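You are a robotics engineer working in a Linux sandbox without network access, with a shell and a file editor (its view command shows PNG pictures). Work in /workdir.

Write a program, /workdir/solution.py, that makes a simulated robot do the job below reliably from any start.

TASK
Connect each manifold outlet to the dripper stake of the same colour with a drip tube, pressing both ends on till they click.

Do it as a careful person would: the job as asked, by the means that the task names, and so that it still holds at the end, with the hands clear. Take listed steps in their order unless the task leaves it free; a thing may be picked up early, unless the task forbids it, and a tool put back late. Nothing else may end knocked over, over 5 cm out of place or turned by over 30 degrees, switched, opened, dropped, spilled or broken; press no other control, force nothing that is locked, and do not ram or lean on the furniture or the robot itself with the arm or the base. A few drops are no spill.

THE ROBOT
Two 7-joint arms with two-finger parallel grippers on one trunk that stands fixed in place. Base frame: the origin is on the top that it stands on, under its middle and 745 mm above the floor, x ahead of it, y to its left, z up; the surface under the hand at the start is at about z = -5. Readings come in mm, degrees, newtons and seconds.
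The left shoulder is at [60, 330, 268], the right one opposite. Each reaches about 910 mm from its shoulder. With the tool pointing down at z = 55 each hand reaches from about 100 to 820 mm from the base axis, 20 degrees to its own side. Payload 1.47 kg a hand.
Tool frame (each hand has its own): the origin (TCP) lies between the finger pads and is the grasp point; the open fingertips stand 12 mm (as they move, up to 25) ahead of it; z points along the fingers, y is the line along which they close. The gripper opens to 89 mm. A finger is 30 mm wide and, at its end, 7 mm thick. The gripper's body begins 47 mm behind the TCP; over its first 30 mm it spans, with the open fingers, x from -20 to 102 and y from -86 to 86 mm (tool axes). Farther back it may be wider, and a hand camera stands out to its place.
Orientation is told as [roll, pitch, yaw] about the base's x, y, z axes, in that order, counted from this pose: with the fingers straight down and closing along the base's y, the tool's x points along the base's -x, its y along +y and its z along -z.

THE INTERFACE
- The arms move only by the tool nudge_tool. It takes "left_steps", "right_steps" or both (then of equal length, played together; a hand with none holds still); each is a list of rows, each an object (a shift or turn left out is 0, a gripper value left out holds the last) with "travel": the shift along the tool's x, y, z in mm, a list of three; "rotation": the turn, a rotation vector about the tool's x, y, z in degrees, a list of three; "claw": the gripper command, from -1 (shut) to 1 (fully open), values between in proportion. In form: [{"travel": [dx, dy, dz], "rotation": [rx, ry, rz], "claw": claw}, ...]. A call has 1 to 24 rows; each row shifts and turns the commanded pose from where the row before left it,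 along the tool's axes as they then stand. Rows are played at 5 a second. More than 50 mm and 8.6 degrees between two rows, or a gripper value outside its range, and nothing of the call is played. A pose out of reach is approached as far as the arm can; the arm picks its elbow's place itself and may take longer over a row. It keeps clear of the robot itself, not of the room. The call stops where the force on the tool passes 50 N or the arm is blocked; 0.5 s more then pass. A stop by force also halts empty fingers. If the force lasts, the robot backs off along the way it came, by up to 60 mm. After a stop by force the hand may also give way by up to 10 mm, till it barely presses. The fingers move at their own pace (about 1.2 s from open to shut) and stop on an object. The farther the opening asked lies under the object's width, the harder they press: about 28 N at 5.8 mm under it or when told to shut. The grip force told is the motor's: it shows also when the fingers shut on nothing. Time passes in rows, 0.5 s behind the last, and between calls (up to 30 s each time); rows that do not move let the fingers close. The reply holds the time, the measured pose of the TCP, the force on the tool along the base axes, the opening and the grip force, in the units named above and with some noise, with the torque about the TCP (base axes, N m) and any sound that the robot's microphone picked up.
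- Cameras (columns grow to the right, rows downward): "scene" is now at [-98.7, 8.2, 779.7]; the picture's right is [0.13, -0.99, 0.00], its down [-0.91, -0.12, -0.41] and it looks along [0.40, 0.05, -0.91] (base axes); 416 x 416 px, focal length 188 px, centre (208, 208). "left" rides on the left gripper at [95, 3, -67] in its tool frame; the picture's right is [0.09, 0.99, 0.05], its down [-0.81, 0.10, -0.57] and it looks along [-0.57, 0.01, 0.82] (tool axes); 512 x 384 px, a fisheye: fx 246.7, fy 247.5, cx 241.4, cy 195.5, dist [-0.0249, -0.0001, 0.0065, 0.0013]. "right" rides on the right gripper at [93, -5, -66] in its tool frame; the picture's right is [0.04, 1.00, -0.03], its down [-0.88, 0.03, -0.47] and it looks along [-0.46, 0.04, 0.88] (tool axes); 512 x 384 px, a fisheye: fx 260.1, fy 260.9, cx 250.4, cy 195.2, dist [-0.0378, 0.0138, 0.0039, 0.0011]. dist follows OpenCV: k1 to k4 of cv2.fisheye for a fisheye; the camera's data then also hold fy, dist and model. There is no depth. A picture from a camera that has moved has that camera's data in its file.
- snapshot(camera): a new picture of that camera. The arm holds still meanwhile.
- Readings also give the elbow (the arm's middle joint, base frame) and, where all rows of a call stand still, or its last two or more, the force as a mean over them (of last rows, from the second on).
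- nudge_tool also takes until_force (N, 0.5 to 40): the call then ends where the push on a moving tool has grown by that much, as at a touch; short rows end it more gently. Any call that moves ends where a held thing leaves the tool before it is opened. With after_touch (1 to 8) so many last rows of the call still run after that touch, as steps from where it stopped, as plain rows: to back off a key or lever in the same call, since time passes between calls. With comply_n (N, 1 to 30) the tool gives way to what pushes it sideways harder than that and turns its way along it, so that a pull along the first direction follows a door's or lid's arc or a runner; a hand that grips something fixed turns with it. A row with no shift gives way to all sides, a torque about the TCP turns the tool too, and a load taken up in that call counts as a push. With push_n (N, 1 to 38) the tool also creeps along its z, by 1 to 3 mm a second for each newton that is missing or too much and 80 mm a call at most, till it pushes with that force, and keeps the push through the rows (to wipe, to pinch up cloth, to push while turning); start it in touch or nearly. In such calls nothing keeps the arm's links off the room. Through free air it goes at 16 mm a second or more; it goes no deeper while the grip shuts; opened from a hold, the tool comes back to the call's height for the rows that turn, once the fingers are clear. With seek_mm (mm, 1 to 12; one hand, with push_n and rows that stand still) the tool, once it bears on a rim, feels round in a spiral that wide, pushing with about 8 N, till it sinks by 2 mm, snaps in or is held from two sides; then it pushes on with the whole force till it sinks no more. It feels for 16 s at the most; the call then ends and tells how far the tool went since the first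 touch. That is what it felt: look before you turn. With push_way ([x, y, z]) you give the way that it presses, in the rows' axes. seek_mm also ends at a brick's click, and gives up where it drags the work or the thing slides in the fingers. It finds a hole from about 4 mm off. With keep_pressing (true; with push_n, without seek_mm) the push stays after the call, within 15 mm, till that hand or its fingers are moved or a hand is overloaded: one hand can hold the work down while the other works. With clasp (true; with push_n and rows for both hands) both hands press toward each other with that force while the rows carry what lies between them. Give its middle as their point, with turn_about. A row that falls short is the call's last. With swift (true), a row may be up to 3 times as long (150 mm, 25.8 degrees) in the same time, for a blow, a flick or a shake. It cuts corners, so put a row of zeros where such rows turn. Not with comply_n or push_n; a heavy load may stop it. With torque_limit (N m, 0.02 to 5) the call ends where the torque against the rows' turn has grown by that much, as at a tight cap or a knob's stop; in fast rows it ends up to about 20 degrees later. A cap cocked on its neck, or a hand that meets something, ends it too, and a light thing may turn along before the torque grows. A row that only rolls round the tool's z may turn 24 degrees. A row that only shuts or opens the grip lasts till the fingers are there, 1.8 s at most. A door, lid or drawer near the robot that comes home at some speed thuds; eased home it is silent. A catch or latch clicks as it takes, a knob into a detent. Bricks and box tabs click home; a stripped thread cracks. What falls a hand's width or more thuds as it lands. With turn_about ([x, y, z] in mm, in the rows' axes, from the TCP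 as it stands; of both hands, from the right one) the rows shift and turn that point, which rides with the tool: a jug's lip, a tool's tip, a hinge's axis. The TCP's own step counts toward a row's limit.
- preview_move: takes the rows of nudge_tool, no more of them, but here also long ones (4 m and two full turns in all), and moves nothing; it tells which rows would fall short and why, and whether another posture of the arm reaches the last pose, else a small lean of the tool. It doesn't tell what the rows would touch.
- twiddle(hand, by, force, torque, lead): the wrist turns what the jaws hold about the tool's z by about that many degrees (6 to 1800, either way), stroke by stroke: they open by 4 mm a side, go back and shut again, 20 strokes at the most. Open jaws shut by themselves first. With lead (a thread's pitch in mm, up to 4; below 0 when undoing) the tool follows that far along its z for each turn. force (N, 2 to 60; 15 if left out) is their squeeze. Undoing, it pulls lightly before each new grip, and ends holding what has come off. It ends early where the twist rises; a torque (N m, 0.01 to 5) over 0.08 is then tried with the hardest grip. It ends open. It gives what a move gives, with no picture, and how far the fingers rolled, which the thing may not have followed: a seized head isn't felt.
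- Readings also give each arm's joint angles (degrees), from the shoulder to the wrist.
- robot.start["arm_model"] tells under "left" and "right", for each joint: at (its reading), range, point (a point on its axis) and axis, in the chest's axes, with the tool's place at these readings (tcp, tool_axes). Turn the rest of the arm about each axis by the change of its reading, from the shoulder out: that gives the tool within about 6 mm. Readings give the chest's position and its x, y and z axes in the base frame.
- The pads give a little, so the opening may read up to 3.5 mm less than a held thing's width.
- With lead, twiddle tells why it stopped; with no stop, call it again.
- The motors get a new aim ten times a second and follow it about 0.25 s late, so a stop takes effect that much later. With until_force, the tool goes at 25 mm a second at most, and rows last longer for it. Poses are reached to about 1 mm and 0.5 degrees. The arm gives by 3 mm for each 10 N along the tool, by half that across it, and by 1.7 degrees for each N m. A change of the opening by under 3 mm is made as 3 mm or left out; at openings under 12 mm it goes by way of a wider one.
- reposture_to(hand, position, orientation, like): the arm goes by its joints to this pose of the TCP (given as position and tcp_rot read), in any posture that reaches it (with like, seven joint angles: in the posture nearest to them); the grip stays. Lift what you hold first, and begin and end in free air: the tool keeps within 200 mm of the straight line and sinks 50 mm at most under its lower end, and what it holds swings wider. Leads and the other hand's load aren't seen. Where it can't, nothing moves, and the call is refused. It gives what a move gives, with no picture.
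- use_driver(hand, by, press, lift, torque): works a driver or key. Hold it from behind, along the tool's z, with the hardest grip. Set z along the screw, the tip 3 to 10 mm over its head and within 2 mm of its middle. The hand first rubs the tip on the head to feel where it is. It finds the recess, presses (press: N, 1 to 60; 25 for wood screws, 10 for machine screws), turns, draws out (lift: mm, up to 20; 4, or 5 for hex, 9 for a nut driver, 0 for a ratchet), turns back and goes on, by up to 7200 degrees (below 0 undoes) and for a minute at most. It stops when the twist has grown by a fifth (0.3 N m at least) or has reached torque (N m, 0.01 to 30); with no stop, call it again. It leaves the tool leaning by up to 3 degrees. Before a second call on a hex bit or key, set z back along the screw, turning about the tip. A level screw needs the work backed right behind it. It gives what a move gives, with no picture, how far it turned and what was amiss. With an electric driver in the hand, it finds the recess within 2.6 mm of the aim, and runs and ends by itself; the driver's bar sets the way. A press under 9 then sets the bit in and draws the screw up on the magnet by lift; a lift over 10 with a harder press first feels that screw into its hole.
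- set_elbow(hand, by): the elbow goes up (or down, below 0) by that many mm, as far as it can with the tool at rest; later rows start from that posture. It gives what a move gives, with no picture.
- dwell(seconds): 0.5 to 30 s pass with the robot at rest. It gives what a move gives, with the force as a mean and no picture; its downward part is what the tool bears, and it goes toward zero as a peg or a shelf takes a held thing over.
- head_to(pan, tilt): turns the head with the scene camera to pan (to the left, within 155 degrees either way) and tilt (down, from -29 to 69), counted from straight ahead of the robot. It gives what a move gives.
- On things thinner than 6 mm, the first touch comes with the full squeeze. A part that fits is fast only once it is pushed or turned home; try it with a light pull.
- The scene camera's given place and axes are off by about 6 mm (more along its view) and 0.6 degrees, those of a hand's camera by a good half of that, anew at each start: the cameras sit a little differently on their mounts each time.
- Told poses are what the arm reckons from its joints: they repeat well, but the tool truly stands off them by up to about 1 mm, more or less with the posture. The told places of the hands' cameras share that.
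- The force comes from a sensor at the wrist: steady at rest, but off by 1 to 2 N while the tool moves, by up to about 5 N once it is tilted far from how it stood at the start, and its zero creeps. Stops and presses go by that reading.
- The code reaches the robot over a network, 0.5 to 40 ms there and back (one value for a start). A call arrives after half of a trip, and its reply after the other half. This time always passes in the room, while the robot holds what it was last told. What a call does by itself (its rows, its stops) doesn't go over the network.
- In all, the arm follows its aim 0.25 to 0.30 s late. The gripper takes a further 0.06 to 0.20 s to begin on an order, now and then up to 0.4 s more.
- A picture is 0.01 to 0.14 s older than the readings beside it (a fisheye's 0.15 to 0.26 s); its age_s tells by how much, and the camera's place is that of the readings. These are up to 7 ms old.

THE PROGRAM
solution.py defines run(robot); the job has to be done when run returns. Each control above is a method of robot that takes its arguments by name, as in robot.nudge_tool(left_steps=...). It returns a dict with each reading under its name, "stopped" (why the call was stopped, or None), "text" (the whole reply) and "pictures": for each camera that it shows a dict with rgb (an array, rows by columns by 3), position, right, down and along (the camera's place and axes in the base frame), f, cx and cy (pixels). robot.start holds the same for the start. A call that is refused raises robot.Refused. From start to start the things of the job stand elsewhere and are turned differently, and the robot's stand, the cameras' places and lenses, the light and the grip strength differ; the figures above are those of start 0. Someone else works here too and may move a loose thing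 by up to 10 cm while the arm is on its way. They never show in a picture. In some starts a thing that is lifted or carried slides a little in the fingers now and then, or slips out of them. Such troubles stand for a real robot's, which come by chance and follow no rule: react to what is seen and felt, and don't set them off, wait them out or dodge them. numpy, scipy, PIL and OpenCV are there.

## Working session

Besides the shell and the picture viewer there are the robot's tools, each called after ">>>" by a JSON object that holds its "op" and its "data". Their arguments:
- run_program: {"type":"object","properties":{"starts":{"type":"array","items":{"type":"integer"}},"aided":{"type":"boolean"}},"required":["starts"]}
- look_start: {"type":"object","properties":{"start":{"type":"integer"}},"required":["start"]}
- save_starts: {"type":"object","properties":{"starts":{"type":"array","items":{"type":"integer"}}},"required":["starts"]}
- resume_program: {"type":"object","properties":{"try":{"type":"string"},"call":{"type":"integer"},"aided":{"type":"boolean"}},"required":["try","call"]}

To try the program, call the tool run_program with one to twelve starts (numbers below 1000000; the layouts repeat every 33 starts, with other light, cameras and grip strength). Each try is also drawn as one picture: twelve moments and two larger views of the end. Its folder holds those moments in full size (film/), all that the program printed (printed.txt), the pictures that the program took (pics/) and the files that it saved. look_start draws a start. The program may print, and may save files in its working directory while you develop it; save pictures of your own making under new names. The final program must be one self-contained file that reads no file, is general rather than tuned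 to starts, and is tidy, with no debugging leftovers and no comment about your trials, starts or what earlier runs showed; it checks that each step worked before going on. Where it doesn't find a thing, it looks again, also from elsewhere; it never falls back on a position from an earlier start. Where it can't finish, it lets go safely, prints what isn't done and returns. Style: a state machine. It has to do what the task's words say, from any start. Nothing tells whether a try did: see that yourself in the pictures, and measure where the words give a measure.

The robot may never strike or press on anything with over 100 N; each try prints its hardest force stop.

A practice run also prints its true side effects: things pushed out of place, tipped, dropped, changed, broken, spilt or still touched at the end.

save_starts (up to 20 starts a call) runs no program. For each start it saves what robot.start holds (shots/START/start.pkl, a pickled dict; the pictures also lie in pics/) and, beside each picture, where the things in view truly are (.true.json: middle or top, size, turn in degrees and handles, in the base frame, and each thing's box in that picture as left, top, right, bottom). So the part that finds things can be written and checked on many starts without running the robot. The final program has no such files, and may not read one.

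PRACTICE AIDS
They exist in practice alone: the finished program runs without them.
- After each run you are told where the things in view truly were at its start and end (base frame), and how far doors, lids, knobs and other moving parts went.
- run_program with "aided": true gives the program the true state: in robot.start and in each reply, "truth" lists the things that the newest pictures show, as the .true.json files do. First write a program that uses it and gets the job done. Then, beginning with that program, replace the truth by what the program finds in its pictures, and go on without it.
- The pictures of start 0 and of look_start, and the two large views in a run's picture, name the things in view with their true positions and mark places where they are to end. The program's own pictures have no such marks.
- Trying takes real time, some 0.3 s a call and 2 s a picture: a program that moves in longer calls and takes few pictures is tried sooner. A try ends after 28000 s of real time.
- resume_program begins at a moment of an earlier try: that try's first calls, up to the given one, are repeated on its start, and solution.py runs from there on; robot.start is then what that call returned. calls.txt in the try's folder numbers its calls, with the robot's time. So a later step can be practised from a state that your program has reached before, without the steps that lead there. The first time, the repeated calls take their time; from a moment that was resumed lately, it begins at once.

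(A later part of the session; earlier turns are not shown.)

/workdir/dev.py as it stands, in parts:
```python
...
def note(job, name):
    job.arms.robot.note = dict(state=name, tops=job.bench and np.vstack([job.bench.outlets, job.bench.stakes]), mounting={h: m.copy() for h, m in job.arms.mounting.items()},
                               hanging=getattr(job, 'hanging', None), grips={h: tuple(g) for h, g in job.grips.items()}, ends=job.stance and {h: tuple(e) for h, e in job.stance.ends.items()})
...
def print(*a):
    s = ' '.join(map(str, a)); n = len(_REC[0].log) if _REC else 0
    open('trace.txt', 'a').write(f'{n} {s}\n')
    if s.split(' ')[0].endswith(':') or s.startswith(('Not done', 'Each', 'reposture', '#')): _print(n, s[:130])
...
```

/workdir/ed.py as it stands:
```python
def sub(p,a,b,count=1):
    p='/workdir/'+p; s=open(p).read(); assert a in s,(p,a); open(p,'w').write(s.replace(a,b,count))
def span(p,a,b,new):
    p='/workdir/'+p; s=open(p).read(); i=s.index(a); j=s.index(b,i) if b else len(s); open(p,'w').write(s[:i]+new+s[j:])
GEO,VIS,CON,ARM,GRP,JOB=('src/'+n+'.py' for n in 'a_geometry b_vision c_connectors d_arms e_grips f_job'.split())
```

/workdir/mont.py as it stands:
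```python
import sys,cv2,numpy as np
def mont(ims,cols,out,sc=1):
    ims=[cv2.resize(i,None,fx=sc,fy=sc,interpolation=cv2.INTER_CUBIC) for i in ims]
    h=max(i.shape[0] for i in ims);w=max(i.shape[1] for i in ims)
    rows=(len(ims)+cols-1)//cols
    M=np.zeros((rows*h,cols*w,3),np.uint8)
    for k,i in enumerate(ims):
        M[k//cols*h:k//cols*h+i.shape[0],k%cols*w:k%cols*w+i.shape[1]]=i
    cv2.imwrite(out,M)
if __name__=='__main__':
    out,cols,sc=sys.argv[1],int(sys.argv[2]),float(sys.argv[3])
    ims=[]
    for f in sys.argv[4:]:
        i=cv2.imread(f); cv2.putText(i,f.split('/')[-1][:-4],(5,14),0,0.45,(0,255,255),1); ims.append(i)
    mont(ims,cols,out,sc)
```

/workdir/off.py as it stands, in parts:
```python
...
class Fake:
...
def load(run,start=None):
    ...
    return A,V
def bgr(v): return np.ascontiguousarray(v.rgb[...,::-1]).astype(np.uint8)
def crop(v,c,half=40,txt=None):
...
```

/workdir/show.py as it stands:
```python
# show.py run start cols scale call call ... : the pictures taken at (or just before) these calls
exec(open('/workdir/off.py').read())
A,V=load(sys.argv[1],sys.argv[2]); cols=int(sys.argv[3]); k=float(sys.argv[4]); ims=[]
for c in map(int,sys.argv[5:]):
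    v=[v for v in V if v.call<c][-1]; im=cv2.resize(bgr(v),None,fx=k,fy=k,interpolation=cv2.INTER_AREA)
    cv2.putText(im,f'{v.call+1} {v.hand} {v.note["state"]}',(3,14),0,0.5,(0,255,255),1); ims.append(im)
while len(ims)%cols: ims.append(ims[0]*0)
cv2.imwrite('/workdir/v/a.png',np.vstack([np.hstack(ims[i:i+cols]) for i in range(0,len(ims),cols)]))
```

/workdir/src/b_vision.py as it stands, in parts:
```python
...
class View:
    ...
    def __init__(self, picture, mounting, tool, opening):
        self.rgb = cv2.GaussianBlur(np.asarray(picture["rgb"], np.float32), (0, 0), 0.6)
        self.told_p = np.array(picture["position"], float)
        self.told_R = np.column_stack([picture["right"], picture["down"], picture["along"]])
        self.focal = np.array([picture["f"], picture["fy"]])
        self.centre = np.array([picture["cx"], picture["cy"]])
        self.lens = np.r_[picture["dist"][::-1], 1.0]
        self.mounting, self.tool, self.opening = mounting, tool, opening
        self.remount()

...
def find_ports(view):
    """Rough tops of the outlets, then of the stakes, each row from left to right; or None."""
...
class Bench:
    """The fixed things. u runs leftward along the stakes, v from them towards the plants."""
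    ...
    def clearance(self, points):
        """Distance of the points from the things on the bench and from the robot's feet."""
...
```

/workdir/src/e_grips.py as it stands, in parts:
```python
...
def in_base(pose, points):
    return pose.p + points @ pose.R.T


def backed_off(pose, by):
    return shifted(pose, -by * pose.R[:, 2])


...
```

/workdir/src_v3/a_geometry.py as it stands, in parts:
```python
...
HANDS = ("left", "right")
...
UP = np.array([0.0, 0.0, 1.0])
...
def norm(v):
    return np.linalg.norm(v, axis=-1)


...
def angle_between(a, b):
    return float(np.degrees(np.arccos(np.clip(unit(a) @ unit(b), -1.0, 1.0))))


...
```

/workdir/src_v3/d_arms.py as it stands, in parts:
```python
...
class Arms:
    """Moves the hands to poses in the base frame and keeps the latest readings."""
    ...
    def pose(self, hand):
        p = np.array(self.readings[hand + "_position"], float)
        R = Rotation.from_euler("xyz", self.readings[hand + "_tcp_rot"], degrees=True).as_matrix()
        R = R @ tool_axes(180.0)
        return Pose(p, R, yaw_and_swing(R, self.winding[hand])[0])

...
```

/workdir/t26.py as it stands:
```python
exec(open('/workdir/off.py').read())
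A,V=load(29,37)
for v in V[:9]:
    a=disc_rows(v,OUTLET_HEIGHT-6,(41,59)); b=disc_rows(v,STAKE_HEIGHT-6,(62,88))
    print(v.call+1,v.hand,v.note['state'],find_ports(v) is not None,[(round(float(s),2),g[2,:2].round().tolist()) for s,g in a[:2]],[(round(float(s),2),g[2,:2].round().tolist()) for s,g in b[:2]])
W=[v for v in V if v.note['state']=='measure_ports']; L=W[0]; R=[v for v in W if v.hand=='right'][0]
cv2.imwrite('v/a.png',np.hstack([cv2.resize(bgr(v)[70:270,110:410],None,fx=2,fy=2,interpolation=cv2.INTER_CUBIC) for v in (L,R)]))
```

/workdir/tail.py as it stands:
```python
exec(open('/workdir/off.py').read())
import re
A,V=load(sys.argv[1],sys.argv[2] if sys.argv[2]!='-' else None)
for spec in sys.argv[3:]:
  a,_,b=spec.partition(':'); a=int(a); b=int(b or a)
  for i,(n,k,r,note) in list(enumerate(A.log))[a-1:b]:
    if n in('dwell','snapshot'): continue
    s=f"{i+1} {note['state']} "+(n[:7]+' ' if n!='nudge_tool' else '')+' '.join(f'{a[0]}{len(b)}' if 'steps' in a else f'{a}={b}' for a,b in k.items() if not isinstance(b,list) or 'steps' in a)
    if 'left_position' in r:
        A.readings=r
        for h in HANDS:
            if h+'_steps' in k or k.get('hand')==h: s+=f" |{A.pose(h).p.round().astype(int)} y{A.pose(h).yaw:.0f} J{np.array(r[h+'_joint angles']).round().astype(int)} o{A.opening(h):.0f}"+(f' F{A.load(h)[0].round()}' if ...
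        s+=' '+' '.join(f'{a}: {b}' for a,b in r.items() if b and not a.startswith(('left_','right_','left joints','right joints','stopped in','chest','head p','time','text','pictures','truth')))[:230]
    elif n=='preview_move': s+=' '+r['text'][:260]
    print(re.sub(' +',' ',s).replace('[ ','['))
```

```bash
cd /workdir && python3 t26.py
```

```text
5 left survey True [(0.86, [265.0, 23.0]), (0.66, [467.0, 131.0])] [(0.94, [379.0, 15.0]), (0.7, [371.0, 5.0])]
12 left measure_ports True [(0.81, [269.0, 19.0]), (0.67, [451.0, -111.0])] [(0.91, [381.0, 11.0]), (0.74, [373.0, 15.0])]
16 left measure_ports True [(0.77, [265.0, 24.0]), (0.73, [267.0, 32.0])] [(0.79, [379.0, 30.0]), (0.75, [377.0, 12.0])]
20 left measure_ports True [(0.76, [266.0, 19.0]), (0.7, [338.0, -161.0])] [(0.79, [382.0, 15.0]), (0.71, [388.0, 1.0])]
24 left measure_ports True [(0.92, [263.0, 12.0]), (0.73, [477.0, -110.0])] [(0.79, [373.0, -60.0]), (0.75, [407.0, -56.0])]
28 left measure_ports True [(0.82, [262.0, 17.0]), (0.77, [254.0, -31.0])] [(0.83, [370.0, 9.0]), (0.82, [376.0, 5.0])]
33 right measure_ports False [(0.52, [408.0, -95.0]), (0.46, [362.0, -77.0])] [(0.49, [436.0, -45.0]), (0.41, [448.0, -11.0])]
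38 left survey True [(0.79, [264.0, 22.0]), (0.66, [464.0, 50.0])] [(0.93, [380.0, 14.0]), (0.7, [372.0, 4.0])]
45 left measure_ports True [(0.79, [267.0, 17.0]), (0.66, [449.0, 117.0])] [(0.88, [381.0, 11.0]), (0.7, [373.0, 5.0])]
```

View /workdir/v/a.png

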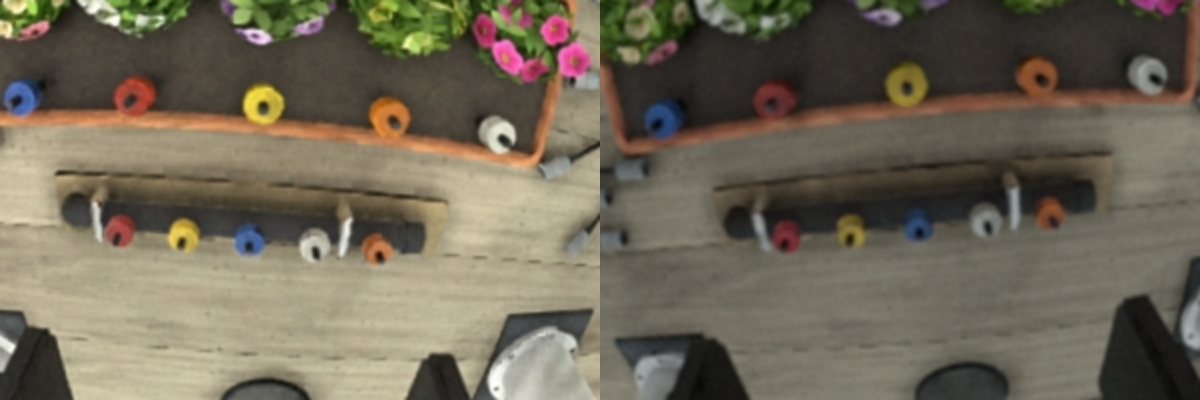

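```bash
cd /workdir && ls shots | tr '\n' ' '; cat > t27.py <<'E'
exec(open('/workdir/off.py').read())
import os
seen=set()
for d in sorted(glob.glob('runs/*'),reverse=True):
    run,st=d[5:8],d.split('start')[1]
    if st in seen or not os.path.exists(d+'/log.pkl') or int(run)<20: continue
    try: A,V=load(run,st)
    except Exception as e: continue
    W=[v for v in V if v.note and v.note['state']=='measure_ports']
    if not W: continue
    seen.add(st); s=f'{run} {st:>3}'
    for h in HANDS:
        v=[v for v in W if v.hand==h]
        if not v: continue
        allv=[np.median(u.rgb.mean(-1)[60:330,100:400]) for u in V if u.hand==h]
        v=v[0]
        s+=f'  {h} med {np.median(v.rgb[60:330,100:400].reshape(-1,3),0).round()} p95 {np.percentile(v.rgb.mean(-1),95):.0f} p2 {np.percentile(v.rgb.mean(-1)[60:330,100:400],2):.0f} all {np.percentile(allv,[0,50,100]).round()}'
    print(s)
E
python3 t27.py
```

```text
0 1 10 11 12 13 14 15 16 17 18 19 2 3 4 5 6 7 8 9 029  52  left med [125. 108.  98.] p95 211 p2 31 all [ 77.  99. 186.]  right med [102.  93.  81.] p95 175 p2 23 all [ 57.  98. 173.]
029  50  left med [140. 134. 118.] p95 200 p2 37 all [ 75. 101. 164.]  right med [130. 118.  93.] p95 172 p2 30 all [ 63. 117. 156.]
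029  42  left med [119. 111.  87.] p95 167 p2 31 all [ 70. 105. 155.]  right med [124. 114. 101.] p95 189 p2 31 all [ 63. 117. 150.]
029  37  left med [128. 119.  96.] p95 192 p2 30 all [ 76. 110. 148.]  right med [80. 76. 66.] p95 127 p2 17 all [60. 67. 75.]
029  36  left med [120. 107.  79.] p95 184 p2 25 all [ 64.  88. 165.]  right med [105.  93.  75.] p95 168 p2 20 all [ 58. 110. 167.]
029  34  left med [110.  94.  86.] p95 174 p2 26 all [ 79. 108. 163.]  right med [126. 113.  98.] p95 190 p2 31 all [ 65. 122. 173.]
027   9  left med [114.  92.  88.] p95 176 p2 26 all [ 74.  99. 174.]  right med [118. 108. 101.] p95 200 p2 28 all [ 60. 120. 175.]
027   8  left med [105.  99.  78.] p95 156 p2 25 all [ 68. 100. 149.]  right med [124. 118.  96.] p95 195 p2 30 all [ 55. 126. 151.]
027   7  left med [151. 146. 118.] p95 240 p2 39 all [ 87. 130. 215.]  right med [130. 106.  99.] p95 206 p2 30 all [ 56. 130. 198.]
027   5  left med [108.  93.  76.] p95 168 p2 23 all [ 59.  91. 145.]  right med [129. 122. 105.] p95 198 p2 36 all [ 65. 124. 166.]
027   3  left med [134. 114.  86.] p95 186 p2 28 all [ 75.  91. 151.]  right med [146. 125. 106.] p95 199 p2 38 all [ 64. 102. 168.]
027  18  left med [117. 112.  80.] p95 194 p2 29 all [ 65. 110. 174.]  right med [133. 108.  87.] p95 198 p2 30 all [ 50. 116. 177.]
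027  17  left med [134. 123. 111.] p95 196 p2 29 all [ 78.  97. 158.]  right med [135. 125. 113.] p95 195 p2 33 all [ 66. 129. 180.]
027  15  left med [100.  90.  84.] p95 176 p2 25 all [ 63.  94. 136.]  right med [95. 96. 80.] p95 162 p2 27 all [ 55. 104. 135.]
027  14  left med [98. 96. 80.] p95 158 p2 23 all [ 64.  92. 182.]  right med [122. 122. 106.] p95 211 p2 32 all [ 58. 118. 172.]
027  12  left med [120. 110. 100.] p95 208 p2 28 all [ 71. 115. 172.]  right med [138. 116. 102.] p95 192 p2 38 all [ 77. 128. 156.]
027   1  left med [111. 114.  86.] p95 176 p2 27 all [ 67.  98. 160.]  right med [113. 108.  87.] p95 170 p2 28 all [ 67. 119. 161.]
026   6  left med [146. 123. 117.] p95 218 p2 34 all [ 63. 108. 166.]  right med [126. 118.  95.] p95 191 p2 31 all [ 73. 122. 165.]
026   4  left med [118. 112.  94.] p95 194 p2 30 all [ 67.  99. 160.]  right med [119. 104.  99.] p95 181 p2 33 all [ 68. 120. 146.]
026  19  left med [139. 126. 100.] p95 178 p2 27 all [ 64.  92. 166.]  right med [119. 110.  84.] p95 182 p2 26 all [ 56. 115. 157.]
026  16  left med [130. 127. 100.] p95 194 p2 30 all [ 72. 114. 174.]  right med [107. 101.  78.] p95 170 p2 22 all [ 59. 127. 165.]
026  13  left med [136. 141. 109.] p95 214 p2 32 all [ 74. 102. 192.]  right med [136. 118.  91.] p95 185 p2 31 all [ 60. 127. 166.]
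026  11  left med [145. 115.  93.] p95 205 p2 28 all [ 74. 109. 208.]  right med [146. 128. 105.] p95 221 p2 32 all [ 77. 114. 184.]
026  10  left med [122. 108.  95.] p95 169 p2 32 all [ 77. 106. 162.]  right med [133. 109.  95.] p95 180 p2 31 all [ 80. 118. 164.]
025   2  left med [112.  97.  83.] p95 190 p2 25 all [ 55.  90. 180.]  right med [117. 103.  87.] p95 198 p2 27 all [ 48. 104. 163.]
025   0  left med [118. 109.  93.] p95 190 p2 34 all [ 57.  94. 167.]  right med [120. 121.  90.] p95 194 p2 32 all [ 62. 136. 186.]
```

```bash
cd /workdir && cat t24.py t22.py; cat > t28.py <<'E'
exec(open('/workdir/off.py').read())
for run,st in ((29,36),(27,7),(29,42),(27,15)):
    A,V=load(run,st)
    for h in HANDS:
        s=f'{st} {h}'
        for state in ('survey','measure_ports','find_tube','approach','take','seat','inspect'):
            p=[np.percentile(v.rgb.mean(-1)[60:330,100:400],90) for v in V if v.hand==h and v.note['state']==state]
            if p: s+=f' {state[:5]} {np.percentile(p,[0,50,100]).round().astype(int)}'
        pic=A.robot.start['pictures'][h]['rgb']
        print(s,'start',np.percentile(np.asarray(pic).mean(-1)[60:330,100:400],[50,90]).round())
E
python3 t28.py
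```

```text
exec(open('/workdir/off.py').read())
from multiprocessing import Pool
def one(d):
    A,V=load(d[5:8],d.split('start')[1]); B=Bench(V[-1].note['tops']); n=Counter(); seen=set()
    for v in V:
        s=v.note['state']
        if s not in('find_tube','approach','grasp') or not v.truth: continue
        T=[]
        for t in v.truth:
            if t['name']=='drip tube': mid=np.array(t['centre'])
            if t['name']=='tube connector' and t['centre'][2]<B.z+20: T.append((np.array(t['centre']),mid))
        key=(tuple(np.round(v.p/10)),tuple(np.round(sum(c for c,_ in T)/5+UP)))
        if key in seen: continue
        seen.add(key); k='far' if s=='find_tube' else 'near'
        for c in (lying_connectors(v,B,v.p,440.) if k=='far' else lying_connectors(v,B,v.tool.p,150.)):
            t=min(T,key=lambda t:norm(t[0]-c.centre),default=None)
            if t is None or norm(t[0]-c.centre)>14: n[k+' fp']+=1
            elif c.mouth@unit(c.centre-t[1])<-0.3: n[k+' flip']+=1
            else: n[k+' ok']+=1
    return n
with Pool(8) as p: print(sorted(sum(p.map(one,sorted(glob.glob('runs/02[67]_*'))),Counter()).items()))
exec(open('/workdir/off.py').read())
ims=[]
for spec in sys.argv[1:]:
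    run,st,*calls=spec.split(':'); A,V=load(run,st); B=Bench(V[-1].note['tops'])
    for c in map(int,calls):
        G=[G for G in groups(V,'take') if G[0].call<c][-1]; H=G[0].note['hanging']; T=[tnear(v,H) for v in G[:2]]; p=np.array(T[1]['centre'])
        f=max((fit_connector(G[:2],Connector(p+4*m,m),3.) for m in turn(T[1]['tilt']*toward(np.arange(0,360,45.)))@-UP),key=lambda f:f.score)
        print(st,c,(p-H).round(),T[1]['tilt'],'moved',round(norm(p-T[0]['centre'])),'fit',round(f.score,2),[round(float(connector_match(v,f.centre,f.mouth,2.5)),2) for v in G[:2]],(f.centre-4*f.mouth-p).round())
        ims+=[cv2.resize(crop(v,f,40,f'{st} {v.call+1}'),(170,170)) for v in G[:2]]
while len(ims)%8: ims.append(ims[0]*0)
cv2.imwrite('v/a.png',np.vstack([np.hstack(ims[i:i+8]) for i in range(0,len(ims),8)]))
36 left surve [181 181 181] measu [138 170 175] find_ [175 177 185] appro [158 165 169] take [143 160 173] seat [119 141 158] inspe [176 178 187] start [127. 151.]
36 right measu [147 165 168] find_ [168 175 191] appro [183 185 186] take [139 177 193] seat [ 96 118 166] inspe [172 175 196] start [121. 169.]
7 left surve [239 239 239] measu [184 231 239] find_ [222 229 241] appro [214 225 236] take [185 217 239] inspe [223 229 236] start [176. 229.]
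7 right measu [144 194 198] find_ [195 204 230] appro [182 201 215] take [169 198 227] inspe [205 214 215] start [122. 197.]
42 left surve [183 183 183] measu [148 155 167] find_ [152 166 173] appro [145 149 183] take [140 154 170] seat [137 144 158] inspe [157 165 172] start [130. 153.]
42 right measu [141 162 171] find_ [157 166 173] appro [161 161 161] take [144 184 208] seat [102 107 174] inspe [156 168 175] start [121. 153.]
15 left surve [167 167 167] measu [124 149 168] find_ [137 157 166] appro [142 144 146] take [133 147 166] inspe [148 153 162] start [108. 150.]
15 right measu [111 147 162] find_ [140 147 159] appro [141 144 147] take [129 157 190] inspe [139 145 152] start [112. 150.]
```

```bash
cd /workdir && cp -r src src_v4 && cat > e.py <<'E'
from ed import *
sub(VIS,'''        self.rgb = cv2.GaussianBlur(np.asarray(picture["rgb"], np.float32), (0, 0), 0.6)
''','''        self.rgb = cv2.GaussianBlur(np.asarray(picture["rgb"], np.float32), (0, 0), 0.6)
        self.rgb *= 195.0 / max(np.percentile(self.rgb.mean(axis=-1), 95), 1.0)       # evens out the exposure
''')
E
python3 e.py
cat > t29.py <<'E'
# port finder under degraded pictures
exec(open('/workdir/off.py').read())
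import os,copy
from multiprocessing import Pool
def one(d):
    run,st=d[5:8],d.split('start')[1]
    A,V=load(run,st); tops=V[-1].note['tops']; n=Counter(); out=[]
    W=[v for v in V if v.note['state']=='measure_ports']
    F=[[v for v in W if v.hand==h][0] for h in HANDS]+[[v for v in V if v.note['state']=='survey'][0]]
    rng=np.random.default_rng(1)
    for j,v in enumerate(F):
        for name,blur,noise,sat in (('plain',0,0,1),('blur',0.8,0,1),('blur2',1.2,0,1),('noise',0,8,1),('pale',0.5,3,0.75)):
            u=copy.copy(v); im=v.rgb.copy()
            if blur: im=cv2.GaussianBlur(im,(0,0),blur)
            im=im+cv2.GaussianBlur(rng.normal(0,noise,im.shape).astype(np.float32),(0,0),0.6)
            g=im.mean(-1,keepdims=True); u.rgb=np.clip(g+sat*(im-g),0,400)
            t=find_ports(u)
            r='none' if t is None else 'ok' if norm((t-tops)[:,:2]).max()<(12 if j<2 else 25) else 'WRONG'
            n[('m' if j<2 else 's',name,r)]+=1
            if r=='WRONG' or r=='none' and name=='plain' and j<2: out.append((st,j,name,r,None if t is None else round(norm((t-tops)[:,:2]).max())))
    return n,out
D={}
for d in sorted(glob.glob('runs/02[5679]_*')):
    if os.path.exists(d+'/log.pkl'): D[d.split('start')[1]]=d
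with Pool(8) as p: R=p.map(one,list(D.values()))
for k,c in sorted(sum((r[0] for r in R),Counter()).items()): print(k,c)
print(sum((r[1] for r in R),[]))
E
time python3 t29.py; nproc
```

```text
('m', 'blur', 'ok') 52
('m', 'blur2', 'ok') 52
('m', 'noise', 'ok') 52
('m', 'pale', 'WRONG') 2
('m', 'pale', 'none') 1
('m', 'pale', 'ok') 49
('m', 'plain', 'ok') 52
('s', 'blur', 'WRONG') 4
('s', 'blur', 'none') 2
('s', 'blur', 'ok') 20
('s', 'blur2', 'WRONG') 4
('s', 'blur2', 'none') 2
('s', 'blur2', 'ok') 20
('s', 'noise', 'WRONG') 5
('s', 'noise', 'none') 2
('s', 'noise', 'ok') 19
('s', 'pale', 'WRONG') 5
('s', 'pale', 'none') 3
('s', 'pale', 'ok') 18
('s', 'plain', 'WRONG') 3
('s', 'plain', 'none') 2
('s', 'plain', 'ok') 21
[('13', 1, 'pale', 'WRONG', 18), ('16', 2, 'plain', 'WRONG', 71), ('16', 2, 'blur', 'WRONG', 71), ('16', 2, 'blur2', 'WRONG', 71), ('16', 2, 'noise', 'WRONG', 71), ('16', 2, 'pale', 'WRONG', 71), ('19', 2, 'plain', 'WRONG', 85), ('19', 2, 'blur', 'WRONG', 85), ('19', 2, 'blur2', 'WRONG', 85), ('19', 2, 'noise', 'WRONG', 85), ('19', 2, 'pale', 'WRONG', 85), ('14', 1, 'pale', 'WRONG', 26), ('17', 2, 'plain', 'WRONG', 78), ('17', 2, 'blur', 'WRONG', 78), ('17', 2, 'blur2', 'WRONG', 78), ('17', 2, 'noise', 'WRONG', 78), ('17', 2, 'pale', 'WRONG', 80), ('9', 2, 'noise', 'WRONG', 75), ('9', 2, 'pale', 'WRONG', 41), ('52', 2, 'blur', 'WRONG', 71), ('52', 2, 'blur2', 'WRONG', 71), ('52', 2, 'noise', 'WRONG', 71), ('52', 2, 'pale', 'WRONG', 87)]
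2
real	1m58.836s
user	3m37.943s
sys	0m14.529s
```

```bash
cd /workdir && cat > t30.py <<'E'
exec(open('/workdir/off.py').read())
import os
D={}
for d in sorted(glob.glob('runs/02[5679]_*')):
    if os.path.exists(d+'/log.pkl'): D[d.split('start')[1]]=d
for st,d in D.items():
    s,log=pickle.load(open(d+'/log.pkl','rb')); tops=log[-1][3]['tops']; r=[]
    for row in (tops[:5],tops[5:]):
        r.append(norm(row-np.linspace(row[0],row[-1],5)).max().round(1)); r.append(norm(row[0]-row[-1]).round()/4)
    print(st,*r,(tops[5:,2].mean()-tops[:5,2].mean()).round(1),end=' | ')
E
python3 t30.py; grep -h ports runs/02[679]*/trace.txt | cut -c1-40 | tr '\n' '|'; grep -n -E "over|seat|press|held|hang" runs/029_start34/trace.txt | sed -n '/^[0-9]*:8[0-9][0-9] /,$p' | cut -c1-150 | head -70
```

```text
0 0.5 50.0 0.2 75.0 42.6 | 10 0.3 49.75 0.1 74.75 41.5 | 13 0.2 49.75 0.3 74.75 41.7 | 16 0.2 50.0 0.1 74.75 42.1 | 2 0.2 50.0 0.2 74.75 41.5 | 5 0.3 49.75 0.1 74.75 41.7 | 11 0.2 49.75 0.2 74.5 41.4 | 19 0.3 50.0 0.3 75.0 41.9 | 4 0.3 50.25 0.3 75.0 41.5 | 6 0.4 49.5 0.4 74.25 41.1 | 1 0.3 50.0 0.3 75.0 41.9 | 12 0.4 49.5 0.2 74.25 42.1 | 14 0.2 49.5 0.2 74.25 41.1 | 15 0.4 48.75 0.4 73.25 41.4 | 17 0.3 50.0 0.2 75.0 41.4 | 18 0.2 49.75 0.1 74.75 41.8 | 3 0.3 50.0 0.3 75.0 41.5 | 7 0.3 49.75 0.2 74.5 41.1 | 8 0.2 50.0 0.1 75.0 42.2 | 9 0.1 49.75 0.1 74.75 42.2 | 34 0.5 50.5 0.3 75.75 42.3 | 36 0.2 49.75 0.2 74.5 41.6 | 37 1.1 49.0 1.1 73.75 41.0 | 42 0.3 49.5 0.3 74.25 41.8 | 50 0.3 49.75 0.2 74.75 41.4 | 52 0.2 49.5 0.3 74.5 41.4 | 48 ports [3, 5] 0.27 0.046 [2 0 1 4 3] [|48 ports [5, 4] 0.29 0.023 [2 0 1 4 3] [|51 ports [5, 5] 0.31 0.035 [2 0 1 4 3] [|51 ports [5, 5] 0.22 0.056 [2 0 1 4 3] [|51 ports [5, 5] 0.29 0.032 [2 0 1 4 3] [|51 ports [5, 5] 0.33 0.024 [2 0 1 4 3] [|51 ports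 [5, 5] 0.24 0.037 [2 0 1 4 3] [|51 ports [5, 5] 0.29 0.056 [2 0 1 4 3] [|51 ports [5, 5] 0.26 0.038 [2 0 1 4 3] [|51 ports [5, 5] 0.32 0.048 [2 0 1 4 3] [|51 ports [5, 5] 0.33 0.042 [2 0 1 4 3] [|51 ports [5, 5] 0.4 0.057 [2 0 1 4 3] [3|51 ports [5, 5] 0.27 0.062 [2 0 1 4 3] [|154 bring: the ports are out of reach|51 ports [5, 5] 0.23 0.03 [2 0 1 4 3] [3|51 ports [5, 5] 0.34 0.024 [2 0 1 4 3] [|51 ports [5, 5] 0.26 0.038 [2 0 1 4 3] [|51 ports [5, 5] 0.27 0.025 [2 0 1 4 3] [|51 ports [5, 5] 0.26 0.048 [2 0 1 4 3] [|51 ports [5, 5] 0.26 0.057 [2 0 1 4 3] [|51 ports [5, 5] 0.45 0.048 [2 0 1 4 3] [|51 ports [5, 5] 0.22 0.052 [2 0 1 4 3] [|33 measure_ports: the outlets and stakes|66 measure_ports: the outlets and stakes|99 measure_ports: the outlets and stakes|132 measure_ports: the outlets and stake|165 measure_ports: the outlets and stake|198 measure_ports: the outlets and stake|231 measure_ports: the outlets and stake|264 measure_ports: the outlets and stake|297 measure_ports: the outlets and stake|330 measure_ports: the outlets and stake|363 measure_ports: the outlets and stake|396 measure_ports: the outlets and stake|429 measure_ports: the outlets and stake|462 measure_ports: the outlets and stake|495 measure_ports: the outlets and stake|528 measure_ports: the outlets and stake|561 measure_ports: the outlets and stake|594 measure_ports: the outlets and stake|627 measure_ports: the outlets and stake|660 measure_ports: the outlets and stake|693 measure_ports: the outlets and stake|726 measure_ports: the outlets and stake|759 measure_ports: the outlets and stake|792 measure_ports: the outlets and stake|825 measure_ports: the outlets and stake|51 ports [5, 5] 0.28 0.035 [2 0 1 4 3] [|51 ports [5, 5] 0.33 0.047 [2 0 1 4 3] [|51 ports [5, 5] 0.3 0.033 [2 0 1 4 3] [ |143:808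 hang r MO [-10.6  -8.5  -9.5] [  7.3 -47.9 -87.5] 0.53 err[-0.4 -0.6 -0.4] dtilt -0
145:818      held 16.3 n,y,m[ 1.3  1.3 -0.8] tilt 30/29
146:823 over right 150 -1.0 n,y,m[-1.4 -0.7  1.8] tilt 0/1
147:827 seat right 15.2 10.1 [0.6 2.7] 12 
148:832 seat right 16.2 10.0 [0.6 4.3] 14 
149:838 seat right 16.1 10.4 [0.7 2.3] 4 
150:843 seat right 15.0 9.8 [0.3 3.4] 17 
151:849 seat right 15.9 10.4 [0.6 2.3] 6 
152:850 seat: the connector did not find its barb
153:867 hang l MS [ 53.7 -40.7 -46.5] [ 50.9   4.  -86. ] 0.29 err[-1.1  1.2 -2.4] dtilt 2
156:878      held 16.3 n,y,m[-0.4 -0.1  1.8] tilt 30/29
157:891 hang r MO [-35.4 -30.8 -29.3] [ -9.6 -69.6 -71.2] 0.44 err[-0.6 -2.1 -0.9] dtilt -0
159:901      held 16.3 n,y,m[ 0.7  1.  -0.1] tilt 44/45
160:906 over right 170 -0.5 n,y,m[ 0.1 -1.   2. ] tilt 0/1
161:910 seat right 13.7 10.2 [-2.   2.4] 10 
162:916 seat right 16.1 10.9 [-1.9  1.7] 4 
163:921 seat right 16.6 11.8 [-1.6  2.1] 6 
164:927 seat right 13.8 10.1 [-2.5  2.1] 8 
165:933 seat right 16.3 10.2 [-1.9  2. ] 10 
166:934 seat: the connector did not find its barb
167:951 hang l MS [ 86.4  -4.2 -45.6] [ 55.3  33.5 -76.3] 0.25 err[-0.4  1.  -2. ] dtilt 4
170:963      held 16.3 n,y,m[-1.9  0.3  2.9] tilt 40/35
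171:976 hang r MO [-42.9 -58.7 -33.9] [  2.  -76.  -64.9] 0.35 err[-0.6 -0.3 -0.7] dtilt -0
173:987      held 16.3 n,y,m[-0.1 -0.3 -1.3] tilt 50/50
174:992 over right 150 -0.5 n,y,m[-2.1 -1.5  2. ] tilt 0/8
175:998 seat right 14.5 10.2 [0.2 3.7] 17 
176:1002 seat right 15.9 10.9 [-0.7  2.2] 5 
177:1007 seat right 16.8 11.4 [-0.3  2.9] 5 
178:1013 seat right 14.1 10.0 [-0.3  3.3] 9 
179:1019 seat right 16.3 7.8 [-5.1 -8.3] 10 
180:1020 seat: the connector did not find its barb
181:1037 hang l MS [ 19.2 -86.5 -58.5] [ 11.3 -44.3 -88.9] 0.4 err[-2.1 -0.2 -1.4] dtilt -2
187:1038 take: the hanging connector is out of reach
189:1055 hang l MS [ 64.4 -61.1 -61.4] [ 32.8 -38.1 -86.4] 0.35 err[-3.   0.9 -3.3] dtilt 1
191:1066      held 16.8 n,y,m[-2.2 -1.2  0.6] tilt 31/29
192:1079 hang r MO [ -4.4   2.  -26. ] [-50.2 -53.3 -68.1] 0.31 err[ 0.1 -0.8 -0.7] dtilt 0
194:1089      held 16.3 n,y,m[ 1.   0.3 -1.2] tilt 48/47
195:1094 over right 170 0.0 n,y,m[-2.2 -0.2  0.6] tilt 0/2
196:1098 seat right 12.9 7.7 [1.7 0.4] 12 
197:1108 press right 10/7.6/3 18/7.7/3 22/7.3/4 17/2.8/3 snap -2/2.8/3 -1/2.8/3 1/2.8/3 -6/2.8/3 -3/2.8/3 -4/2.8/3
199:1111 seat: the left hand has lost its connector
202:1137 hang r O [ 23.9 -34.6 -46.6] [-69.3 -24.6 -67.8] 0.11 err[-0.5  0.6 -0.3] dtilt 0
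208:1137 take: the hanging connector is out of reach
210:1154 hang r O [ 25.5 -38.4 -28.1] [-56.4 -16.9 -80.8] 0.08 err[-2.6 16.8 19.7] dtilt -11
211:1154 take: the hanging connector is not to be seen
213:1171 hang r O [ 24.6 -37.5 -38.2] [-64.3 -28.3 -71.2] 0.09 err[-2.3  8.5  8.2] dtilt -2
214:1171 take: the hanging connector is not to be seen
222:1220 hang l S [-32.7  39.4   5.5] [ 86.1   7.7 -50.2] 0.22 err[-1.9 -0.5 -1. ] dtilt -3
227:1226 recover: stopped in row 3 (right hand): the arm was blocked; the commanded pose is now the measured one
229:1230 recover: stopped in row 3 (right hand): the arm was blocked; the commanded pose is now the measured one
231:1234 recover: stopped in row 8 (right hand): the force on the tool passed its limit at 56 N (the readings are from after the stop); the commanded 
233:1238 recover: stopped in row 5 (right hand): the arm was blocked (hand on something outside); the commanded pose is now the measured one
235:1242 recover: stopped in row 3 (right hand): the arm was blocked; the commanded pose is now the measured one
237:1246 recover: stopped in row 2 (right hand): the arm was blocked (hand on something outside); the commanded pose is now the measured one
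239:1250 recover: stopped in row 2 (right hand): the arm was blocked; the commanded pose is now the measured one
241:1254 recover: stopped in row 2 (right hand): the arm was blocked (hand on something outside); the commanded pose is now the measured one
243:1258 recover: stopped in row 2 (right hand): the arm was blocked; the commanded pose is now the measured one
245:1262 recover: stopped in row 2 (right hand): the arm was blocked; the commanded pose is now the measured one
247:1266 recover: stopped in row 2 (right hand): the arm was blocked (hand on something outside); the commanded pose is now the measured one
249:1270 recover: stopped in row 2 (right hand): the arm was blocked (hand on something outside); the commanded pose is now the measured one
251:1274 recover: stopped in row 2 (right hand): the arm was blocked; the commanded pose is now the measured one
253:1278 recover: stopped in row 2 (right hand): the arm was blocked; the commanded pose is now the measured one
255:1282 recover: stopped in row 2 (right hand): the arm was blocked (hand on something outside); the commanded pose is now the measured one
257:1286 recover: stopped in row 3 (right hand): the arm was blocked; the commanded pose is now the measured one
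```

```bash
cd /workdir && python3 tail.py 29 34 819:838 | cut -c1-330; grep -n -E "plan|joined" runs/029_start34/trace.txt | cut -c1-150; python3 show.py 29 34 3 0.8 823 906 1094; cat > t.py <<'E'
exec(open('/workdir/off.py').read())
A,V=load(29,34)
for c in (827,832,838): print(A.log[c-1][2]['text'][:420])
E
python3 t.py
```

```text
819 bring preview l6 r6 every row is in reach
820 bring l22 r22 |[335 83 179] y-258 J[67 -38 -36 168 42 15 96] o16 |[248 -97 136] y163 J[-65 25 146 160 -62 72 -41] o16 
821 bring l3 r3 |[334 84 153] y-259 J[76 -36 -45 168 46 10 88] o16 |[248 -96 112] y164 J[-64 20 144 161 -65 66 -37] o16 
824 seat r2 |[248 -96 100] y163 J[-66 16 145 160 -64 63 -36] o16 
825 seat r1 |[248 -97 100] y163 J[-66 16 145 161 -65 63 -36] o16 
826 seat r9 until_force=4.0 |[248 -96 98] y164 J[-66 16 144 161 -66 63 -35] o16 stopped: stopped in row 3 (right hand): the force on the tool changed by as much as was asked; the commanded pose now lies on the row's line, as far along as the tool got
827 seat r2 push_n=10.0 seek_mm=3.0 |[248 -94 93] y163 J[-64 14 142 160 -65 62 -35] o16 stopped: stopped in row 2 (right hand): it sank and bears again, or is held from two sides; the commanded pose is now the measured one the right tool went since the first touch: [0.4, 0.7, -2.7]
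828 seat r2 |[249 -94 100] y163 J[-64 16 142 160 -64 64 -36] o16 
829 seat r1 |[252 -97 101] y164 J[-64 17 142 161 -66 64 -36] o16 
830 seat r1 |[252 -98 101] y164 J[-64 18 142 161 -66 64 -36] o16 
831 seat r10 until_force=4.0 |[252 -98 99] y164 J[-64 17 142 161 -66 64 -36] o16 stopped: stopped in row 3 (right hand): the force on the tool changed by as much as was asked; the commanded pose now lies on the row's line, as far along as the tool got
832 seat r2 push_n=10.0 seek_mm=3.0 |[249 -93 93] y163 J[-59 13 138 158 -64 63 -36] o16 F[-2. -1. -1.] stopped: stopped in row 2 (right hand): it sank and bears again, or is held from two sides; the commanded pose is now the measured one the right tool went since the first touch: [-3.1, 4.9, -6.2]
833 seat r3 |[249 -93 101] y163 J[-59 15 138 158 -63 65 -37] o16 
834 seat r1 |[245 -97 100] y164 J[-60 18 139 161 -66 66 -35] o16 
835 seat r1 |[245 -95 101] y164 J[-60 18 139 160 -66 65 -35] o16 
836 seat r1 |[246 -96 101] y163 J[-59 17 139 160 -66 66 -34] o16 
837 seat r9 until_force=4.0 |[246 -96 99] y163 J[-59 17 138 160 -66 65 -34] o16 stopped: stopped in row 3 (right hand): the force on the tool changed by as much as was asked; the commanded pose now lies on the row's line, as far along as the tool got
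838 seat r2 push_n=10.0 seek_mm=3.0 |[248 -94 93] y164 J[-58 15 137 160 -67 64 -33] o16 F[-1. 1. -1.] stopped: stopped in row 2 (right hand): it sank and bears again, or is held from two sides; the commanded pose is now the measured one the right tool went since the first touch: [2.0, 1.7, -5.5]
2:60 plan 3r-108-230/9+0 2l+108+170/4+0 1l+108+190/-7+0 4r-108-210/-11+0 0l+88+150/5+2
12:112 plan 3r-108-230/9+0 2l+108+170/4+0 1l+108+190/-7+0 4r-108-210/-11+0 0l+88+150/5+2
30:222 joined 3 {'click': 1}
31:226 plan 2l+108+170/4+0 1l+108+190/-7+0 4r-108-210/-11+0 0l+88+150/5+2
58:398 joined 2 {'click': 1}
59:402 plan 1l+108+190/-7+0 4r-108-210/-11+0 0l+88+150/5+2
69:457 plan 1l+108+190/-7+0 4r-108-210/-11+0 0l+88+150/5+2
87:578 joined 1 {'click': 1}
88:582 plan 4r-108-210/-11+0 0l+88+150/5+2
96:617 plan 4r-108-210/-11+0 0l+88+150/5+2
135:761 joined 4 {'click': 1}
136:765 plan 0l+88+150/5+2
218:1200 plan 0l+68+170/24+0
time: 1101.8
left_position: [334.0, 84.2, 153.1]
left_tcp_rot: [0.0, -45.0, -78.9]
left_ft_force: [0.2, -0.6, 0.2]
left_mean force: [0.28, -0.54, 0.47]
left_torque: [0.05, 0.04, -0.01]
left_opening: 16.3
left_gripper_force: 27.8
left_joint angles: [76.4, -36.5, -45.1, 168.3, 46.2, 10.1, 87.5]
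left_elbow: [62.0, 478.9, 526.0]
right_position: [248.4, -94.0, 92.9]
right_tcp_rot: [-0.7, -44.5, -16.4]
right_ft_force: [-0.
time: 1119.5
left_position: [334.0, 84.3, 153.1]
left_tcp_rot: [0.0, -45.0, -78.9]
left_ft_force: [0.3, -0.6, 0.4]
left_mean force: [0.33, -0.55, 0.39]
left_torque: [0.07, 0.05, -0.02]
left_opening: 16.3
left_gripper_force: 27.9
left_joint angles: [76.4, -36.5, -45.1, 168.3, 46.2, 10.1, 87.5]
left_elbow: [62.1, 479.2, 526.1]
right_position: [248.8, -92.7, 92.7]
right_tcp_rot: [-2.9, -45.0, -15.4]
right_ft_force: [-1.
time: 1127.8
left_position: [334.0, 84.2, 153.2]
left_tcp_rot: [0.0, -45.0, -78.9]
left_ft_force: [0.3, -0.5, 0.4]
left_mean force: [0.41, -0.54, 0.43]
left_torque: [0.07, 0.05, -0.02]
left_opening: 16.3
left_gripper_force: 27.8
left_joint angles: [76.4, -36.5, -45.1, 168.3, 46.3, 10.1, 87.5]
left_elbow: [62.1, 479.0, 525.9]
right_position: [248.2, -94.3, 93.1]
right_tcp_rot: [0.3, -45.6, -16.4]
right_ft_force: [-1.1
```

View /workdir/v/a.png

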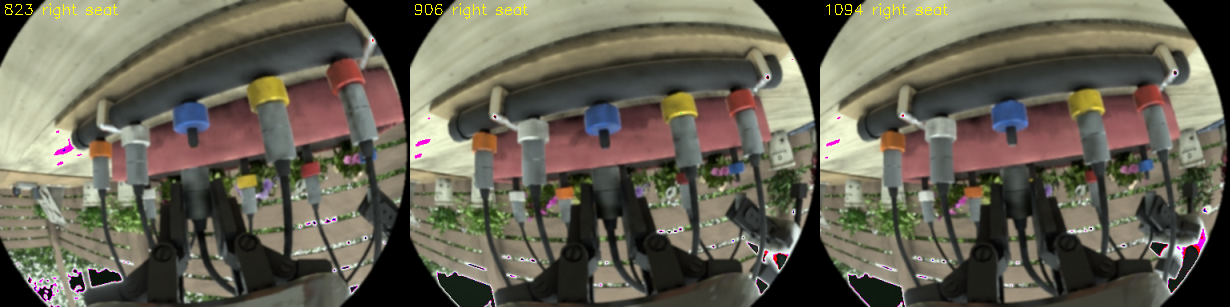

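```bash
cd /workdir && sed -i 's/def bgr(v): return np.ascontiguousarray(v.rgb\[...,::-1\])/def bgr(v): return np.ascontiguousarray(v.rgb[...,::-1].clip(0,255))/' off.py && cat > t31.py <<'E'
exec(open('/workdir/off.py').read())
import re,os
for d in sorted(glob.glob('runs/02[6789]_*')):
    if not os.path.exists(d+'/log.pkl'): continue
    L=open(d+'/trace.txt').read().split('\n')
    S=[l.split() for l in L if re.match(r'\d+ seat (left|right)',l)]
    if not S: continue
    s,log=pickle.load(open(d+'/log.pkl','rb')); tops=log[-1][3]['tops']
    T=[t for n,k,r,_ in log[:60] if n=='snapshot' for t in r.get('truth',[])]
    names=Counter(t['name'] for t in T)
    st=np.unique(np.round([t['centre'] for t in T if 'stake' in t['name']],0),axis=0)
    P=[l for l in L if re.match(r'\d+ press (left|right).*snap',l)]
    home=[float(re.search(r'/(\S+)/\S+ snap',l)[1]) for l in P if re.search(r'/(\S+)/\S+ snap',l)]
    st=st[np.argsort(st[:,1])]
    print(d[5:],'pitch',round(norm(tops[5]-tops[9])/4,1),round(norm(st[0]-st[-1])/4,1),'dz',round(tops[5:,2].mean()-st[:,2].mean(),1),'h0',np.percentile([float(x[3]) for x in S],[0,50,100]),'h',np.percentile([float(x[4]) for x in S],[0,50,100]),'home',np.percentile(home,[0,50,100]))
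E
python3 t31.py
```

```text
Traceback (most recent call last):
  File "/workdir/t31.py", line 14, in <module>
    st=st[np.argsort(st[:,1])]
                     ~~^^^^^
IndexError: too many indices for array: array is 1-dimensional, but 2 were indexed
```

```bash
cd /workdir && cat > t.py <<'E'
import pickle
s,log=pickle.load(open('runs/029_start34/log.pkl','rb'))
for n,k,r,_ in log[10:14]:
    if n=='snapshot':
        seen=set()
        for t in r['truth']:
            if t['name'] not in seen: print({k:v for k,v in t.items() if k not in('box',)}); seen.add(t['name'])
E
python3 t.py | cut -c1-260
```

```text
{'name': 'drip tube', 'centre': [83.0, 121.0, 0.0], 'corners': [[51.0, 174.0, -1.0], [34.0, 154.0, -1.0], [115.0, 59.0, 4.0], [145.0, 83.0, 4.0]], 'top_z': 4.0}
{'name': 'tube connector', 'centre': [128.0, 50.0, 4.0], 'size': [17.0, 17.0, 37.0], 'yaw': 55.0, 'tilt': 90, 'foot_top_z': [-4.0, 13.0]}
```

```bash
cd /workdir && cat > t31.py <<'E'
exec(open('/workdir/off.py').read())
import re,os
for d in sorted(glob.glob('runs/02[6789]_*')):
    if not os.path.exists(d+'/log.pkl'): continue
    L=open(d+'/trace.txt').read().split('\n')
    S=[l.split() for l in L if re.match(r'\d+ seat (left|right)',l)]
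    if not S: continue
    s,log=pickle.load(open(d+'/log.pkl','rb')); tops=log[-1][3]['tops']
    T=np.array([t['centre'] for n,k,r,_ in [l for l in log if l[0]=='snapshot'][-6:] for t in r.get('truth',[]) if t['name']=='tube connector'])
    E=np.array([T[np.argmin(norm(T-t-20*UP))]-t for t in tops]); ok=norm(E[:,:2])<6
    P=[l for l in L if re.match(r'\d+ press (left|right).*snap',l)]
    home=[float(re.search(r'/(\S+)/\S+ snap',l)[1]) for l in P if re.search(r'/(\S+)/\S+ snap',l)]
    print(d[5:],'pitch',round(norm(tops[5]-tops[9])/4,1),'dz',E[ok,2].mean().round(1),'h0',np.percentile([float(x[3]) for x in S],[0,50,100]),'h',np.percentile([float(x[4]) for x in S],[0,50,100]),'home',np.percentile(home,[0,50,100]))
E
python3 t31.py 2>&1 | tr -s ' '
```

```text
026_start10 pitch 74.7 dz 18.5 h0 [ 8. 9. 10.9] h [3.7 6.2 6.9] home [-0.9 0.7 2.6]
026_start11 pitch 74.5 dz 18.6 h0 [ 8.2 10.4 12.5] h [4.6 5.8 8.3] home [-0.4 1. 2.5]
026_start13 pitch 74.7 dz 18.6 h0 [ 7.6 9.2 11.1] h [4.3 5.3 5.8] home [-1.4 0.6 1.8]
026_start16 pitch 74.8 dz 19.6 h0 [ 9.9 10.9 12.4] h [4.3 5.8 7. ] home [0.1 1. 2.7]
026_start19 pitch 75.0 dz 19.6 h0 [ 6.6 10.1 12.4] h [4. 6.1 7.4] home [-0.2 0.5 2.8]
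026_start4 pitch 75.1 dz 19.2 h0 [ 7.3 10.6 13.1] h [4.5 6.1 8.9] home [-0.1 0.8 2.1]
026_start5 pitch 74.9 dz 19.6 h0 [ 8.8 9.2 11.9] h [1.9 5.2 6.7] home [-0.4 0.4 2. ]
026_start6 pitch 74.3 dz 18.4 h0 [ 7.4 9.5 12.7] h [4.7 5.5 7.4] home [-0.6 0.8 1.7]
027_start1 pitch 74.9 dz 19.7 h0 [ 8.4 9.6 10.8] h [4.9 6. 6.6] home [0.3 1.4 2. ]
027_start12 pitch 74.3 dz 18.9 h0 [ 9. 10.2 12.2] h [3.8 5.5 7.1] home [-0.9 1. 3.2]
027_start14 pitch 74.3 dz 17.9 h0 [ 4.6 9.3 12.2] h [0.8 5. 7.7] home [-0.2 0.8 3. ]
027_start15 pitch 73.2 dz 17.2 h0 [ 9.6 12. 13.3] h [0.5 5.2 7.9] home [-0.6 0.5 3.1]
027_start17 pitch 74.9 dz 18.9 h0 [ 8.8 9.9 13. ] h [5. 7.1 8.5] home [-0.2 1.9 3.3]
027_start18 pitch 74.7 dz 19.0 h0 [ 7.5 8.6 10.4] h [4.6 5.3 6.4] home [-2.8 0.3 2.1]
027_start3 pitch 75.0 dz 27.8 h0 [10.2 16.4 19.2] h [ 5.6 13.1 14.3] home [1.6 1.9 2.3]
027_start5 pitch 74.7 dz 19.7 h0 [ 5.7 9.8 12.1] h [4. 5.8 7.6] home [-1.3 1.4 2.4]
027_start7 pitch 74.6 dz 18.8 h0 [ 7.5 9.9 11.4] h [4.1 5.3 7. ] home [-0.8 0.7 1.8]
027_start8 pitch 75.0 dz 20.0 h0 [ 9.8 11.6 12.3] h [3.4 6.5 7.3] home [0.6 1.4 2.7]
027_start9 pitch 74.8 dz 20.2 h0 [ 9.8 10.9 12.4] h [5.1 5.7 6.5] home [0.5 1.3 2.4]
029_start34 pitch 75.8 dz 20.3 h0 [10.4 14.1 16.8] h [ 1.7 10. 11.8] home [1.8 2.3 3.8]
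029_start36 pitch 74.5 dz 18.7 h0 [ 8.1 9.3 10.3] h [4.6 5.5 6.5] home [-0.5 0.3 1. ]
029_start42 pitch 74.3 dz 19.9 h0 [ 9.2 11.2 12.9] h [4.7 5.7 6.9] home [0.1 1.1 2.5]
029_start50 pitch 74.8 dz 17.8 h0 [ 8.1 9.9 11.8] h [4.8 5.4 6.4] home [-0.5 0.5 1.1]
029_start52 pitch 74.4 dz 18.6 h0 [ 8. 9.8 10.9] h [4.9 5.8 7.2] home [0.2 1. 1.2]
```

```bash
cd /workdir && python3 tail.py 29 34 1212:1240 | cut -c1-220; cat > t.py <<'E'
exec(open('/workdir/off.py').read())
import os
A,V=load(29,34)
for c in (1214,1217,1221,1222,1226,1230,1234): print(c,A.log[c-1][2].get('right_elbow'))
E=[]
for d in sorted(glob.glob('runs/02[6789]_*')):
    if not os.path.exists(d+'/log.pkl') or 'start34' in d: continue
    s,log=pickle.load(open(d+'/log.pkl','rb')); A=Arms(Fake(s))
    for n,k,r,note in log:
        if n=='nudge_tool' and note['state']=='take':
            A.readings=r
            for h in HANDS:
                if h+'_steps' in k and k[h+'_steps'][0].get('claw')==-1: E.append((r[h+'_elbow'][2],angle_between(A.pose(h).R[:,2],-UP),Bench(note['tops']).clearance(in_base(A.pose(h),np.outer((-200,-280),UP))).min(),backed_off(A.pose(h),280).p[2]))
print(len(E)); print(np.percentile(E,[0,1,5,50,95,99,100],axis=0))
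E
python3 t.py
```

```text
1212 hold_out r18 |[580 -147 315] y283 J[-2 16 25 84 -7 82 101] o45 
1213 hold_out preview l2 every row is in reach
1214 hold_out l8 |[627 146 358] y34 J[41 16 -21 80 -9 74 56] o16 
1215 take r7 |[616 0 266] y296 J[-6 44 38 65 20 80 84] o89 
1218 take r5 |[545 -9 266] y260 J[-17 7 42 116 50 42 91] o89 
1221 take preview r3 every row is in reach
1222 take r14 |[603 -31 128] y234 J[-30 59 43 108 89 63 42] o64 F[-2. 1. -1.] stopped: stopped in row 14 (right hand): the arm was blocked (hand on something outside); the commanded pose is now the measured one hardest p
1224 recover r1 |[603 -30 128] y234 J[-30 59 44 108 89 63 42] o64 F[-2. 1. -1.] hardest press of base, trunk or arm so far: 40 N stops so far: 1
1225 recover preview r2 every row is in reach
1226 recover r9 |[598 -46 126] y234 J[-31 58 43 109 88 65 43] o64 F[-2. 1. -1.] stopped: stopped in row 3 (right hand): the arm was blocked; the commanded pose is now the measured one hardest press of base, trunk or arm 
1228 recover r1 |[598 -46 126] y234 J[-31 58 43 109 88 65 43] o64 F[-2. 1. -1.] hardest press of base, trunk or arm so far: 40 N stops so far: 2
1229 recover preview r2 every row is in reach
1230 recover r9 |[595 -64 123] y234 J[-33 58 42 110 86 66 43] o64 stopped: stopped in row 3 (right hand): the arm was blocked; the commanded pose is now the measured one hardest press of base, trunk or arm so far: 40 N s
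1232 recover r1 |[595 -64 124] y234 J[-33 58 42 110 86 66 43] o64 F[-2. 1. -1.] hardest press of base, trunk or arm so far: 40 N stops so far: 3
1233 recover preview r2 every row is in reach
1234 recover r9 |[576 -147 123] y238 J[-42 59 38 111 78 78 42] o64 stopped: stopped in row 8 (right hand): the force on the tool passed its limit at 56 N (the readings are from after the stop); the commanded pose is now 
1236 recover r1 |[576 -146 122] y238 J[-41 59 38 111 78 78 42] o64 hardest press of base, trunk or arm so far: 40 N stops so far: 4, the hardest at 56 N
1237 recover preview r2 every row is in reach
1238 recover r9 |[572 -171 132] y245 J[-44 63 37 107 73 85 40] o64 F[-2. 1. -2.] stopped: stopped in row 5 (right hand): the arm was blocked (hand on something outside); the commanded pose is now the measured one hardest
1240 recover r1 |[572 -170 130] y244 J[-44 63 37 108 73 85 40] o64 F[-2. 1. -1.] hardest press of base, trunk or arm so far: 99 N stops so far: 5, the hardest at 56 N
1214 [187.0, -311.0, 537.1]
1217 None
1221 None
1222 [313.0, -431.9, 386.0]
1226 [308.1, -439.8, 390.1]
1230 [304.0, -447.1, 392.2]
1234 [285.0, -487.1, 382.9]
247
[[345.   29.6  38.1 185.7]
 [366.9  38.   48.7 201. ]
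 [397.4  42.7  74.8 231.6]
 [447.8  57.  124.1 302.9]
 [492.6  73.1 164.6 363.8]
 [518.2  78.6 208.7 426.5]
 [521.1  79.9 240.4 468.5]]
```

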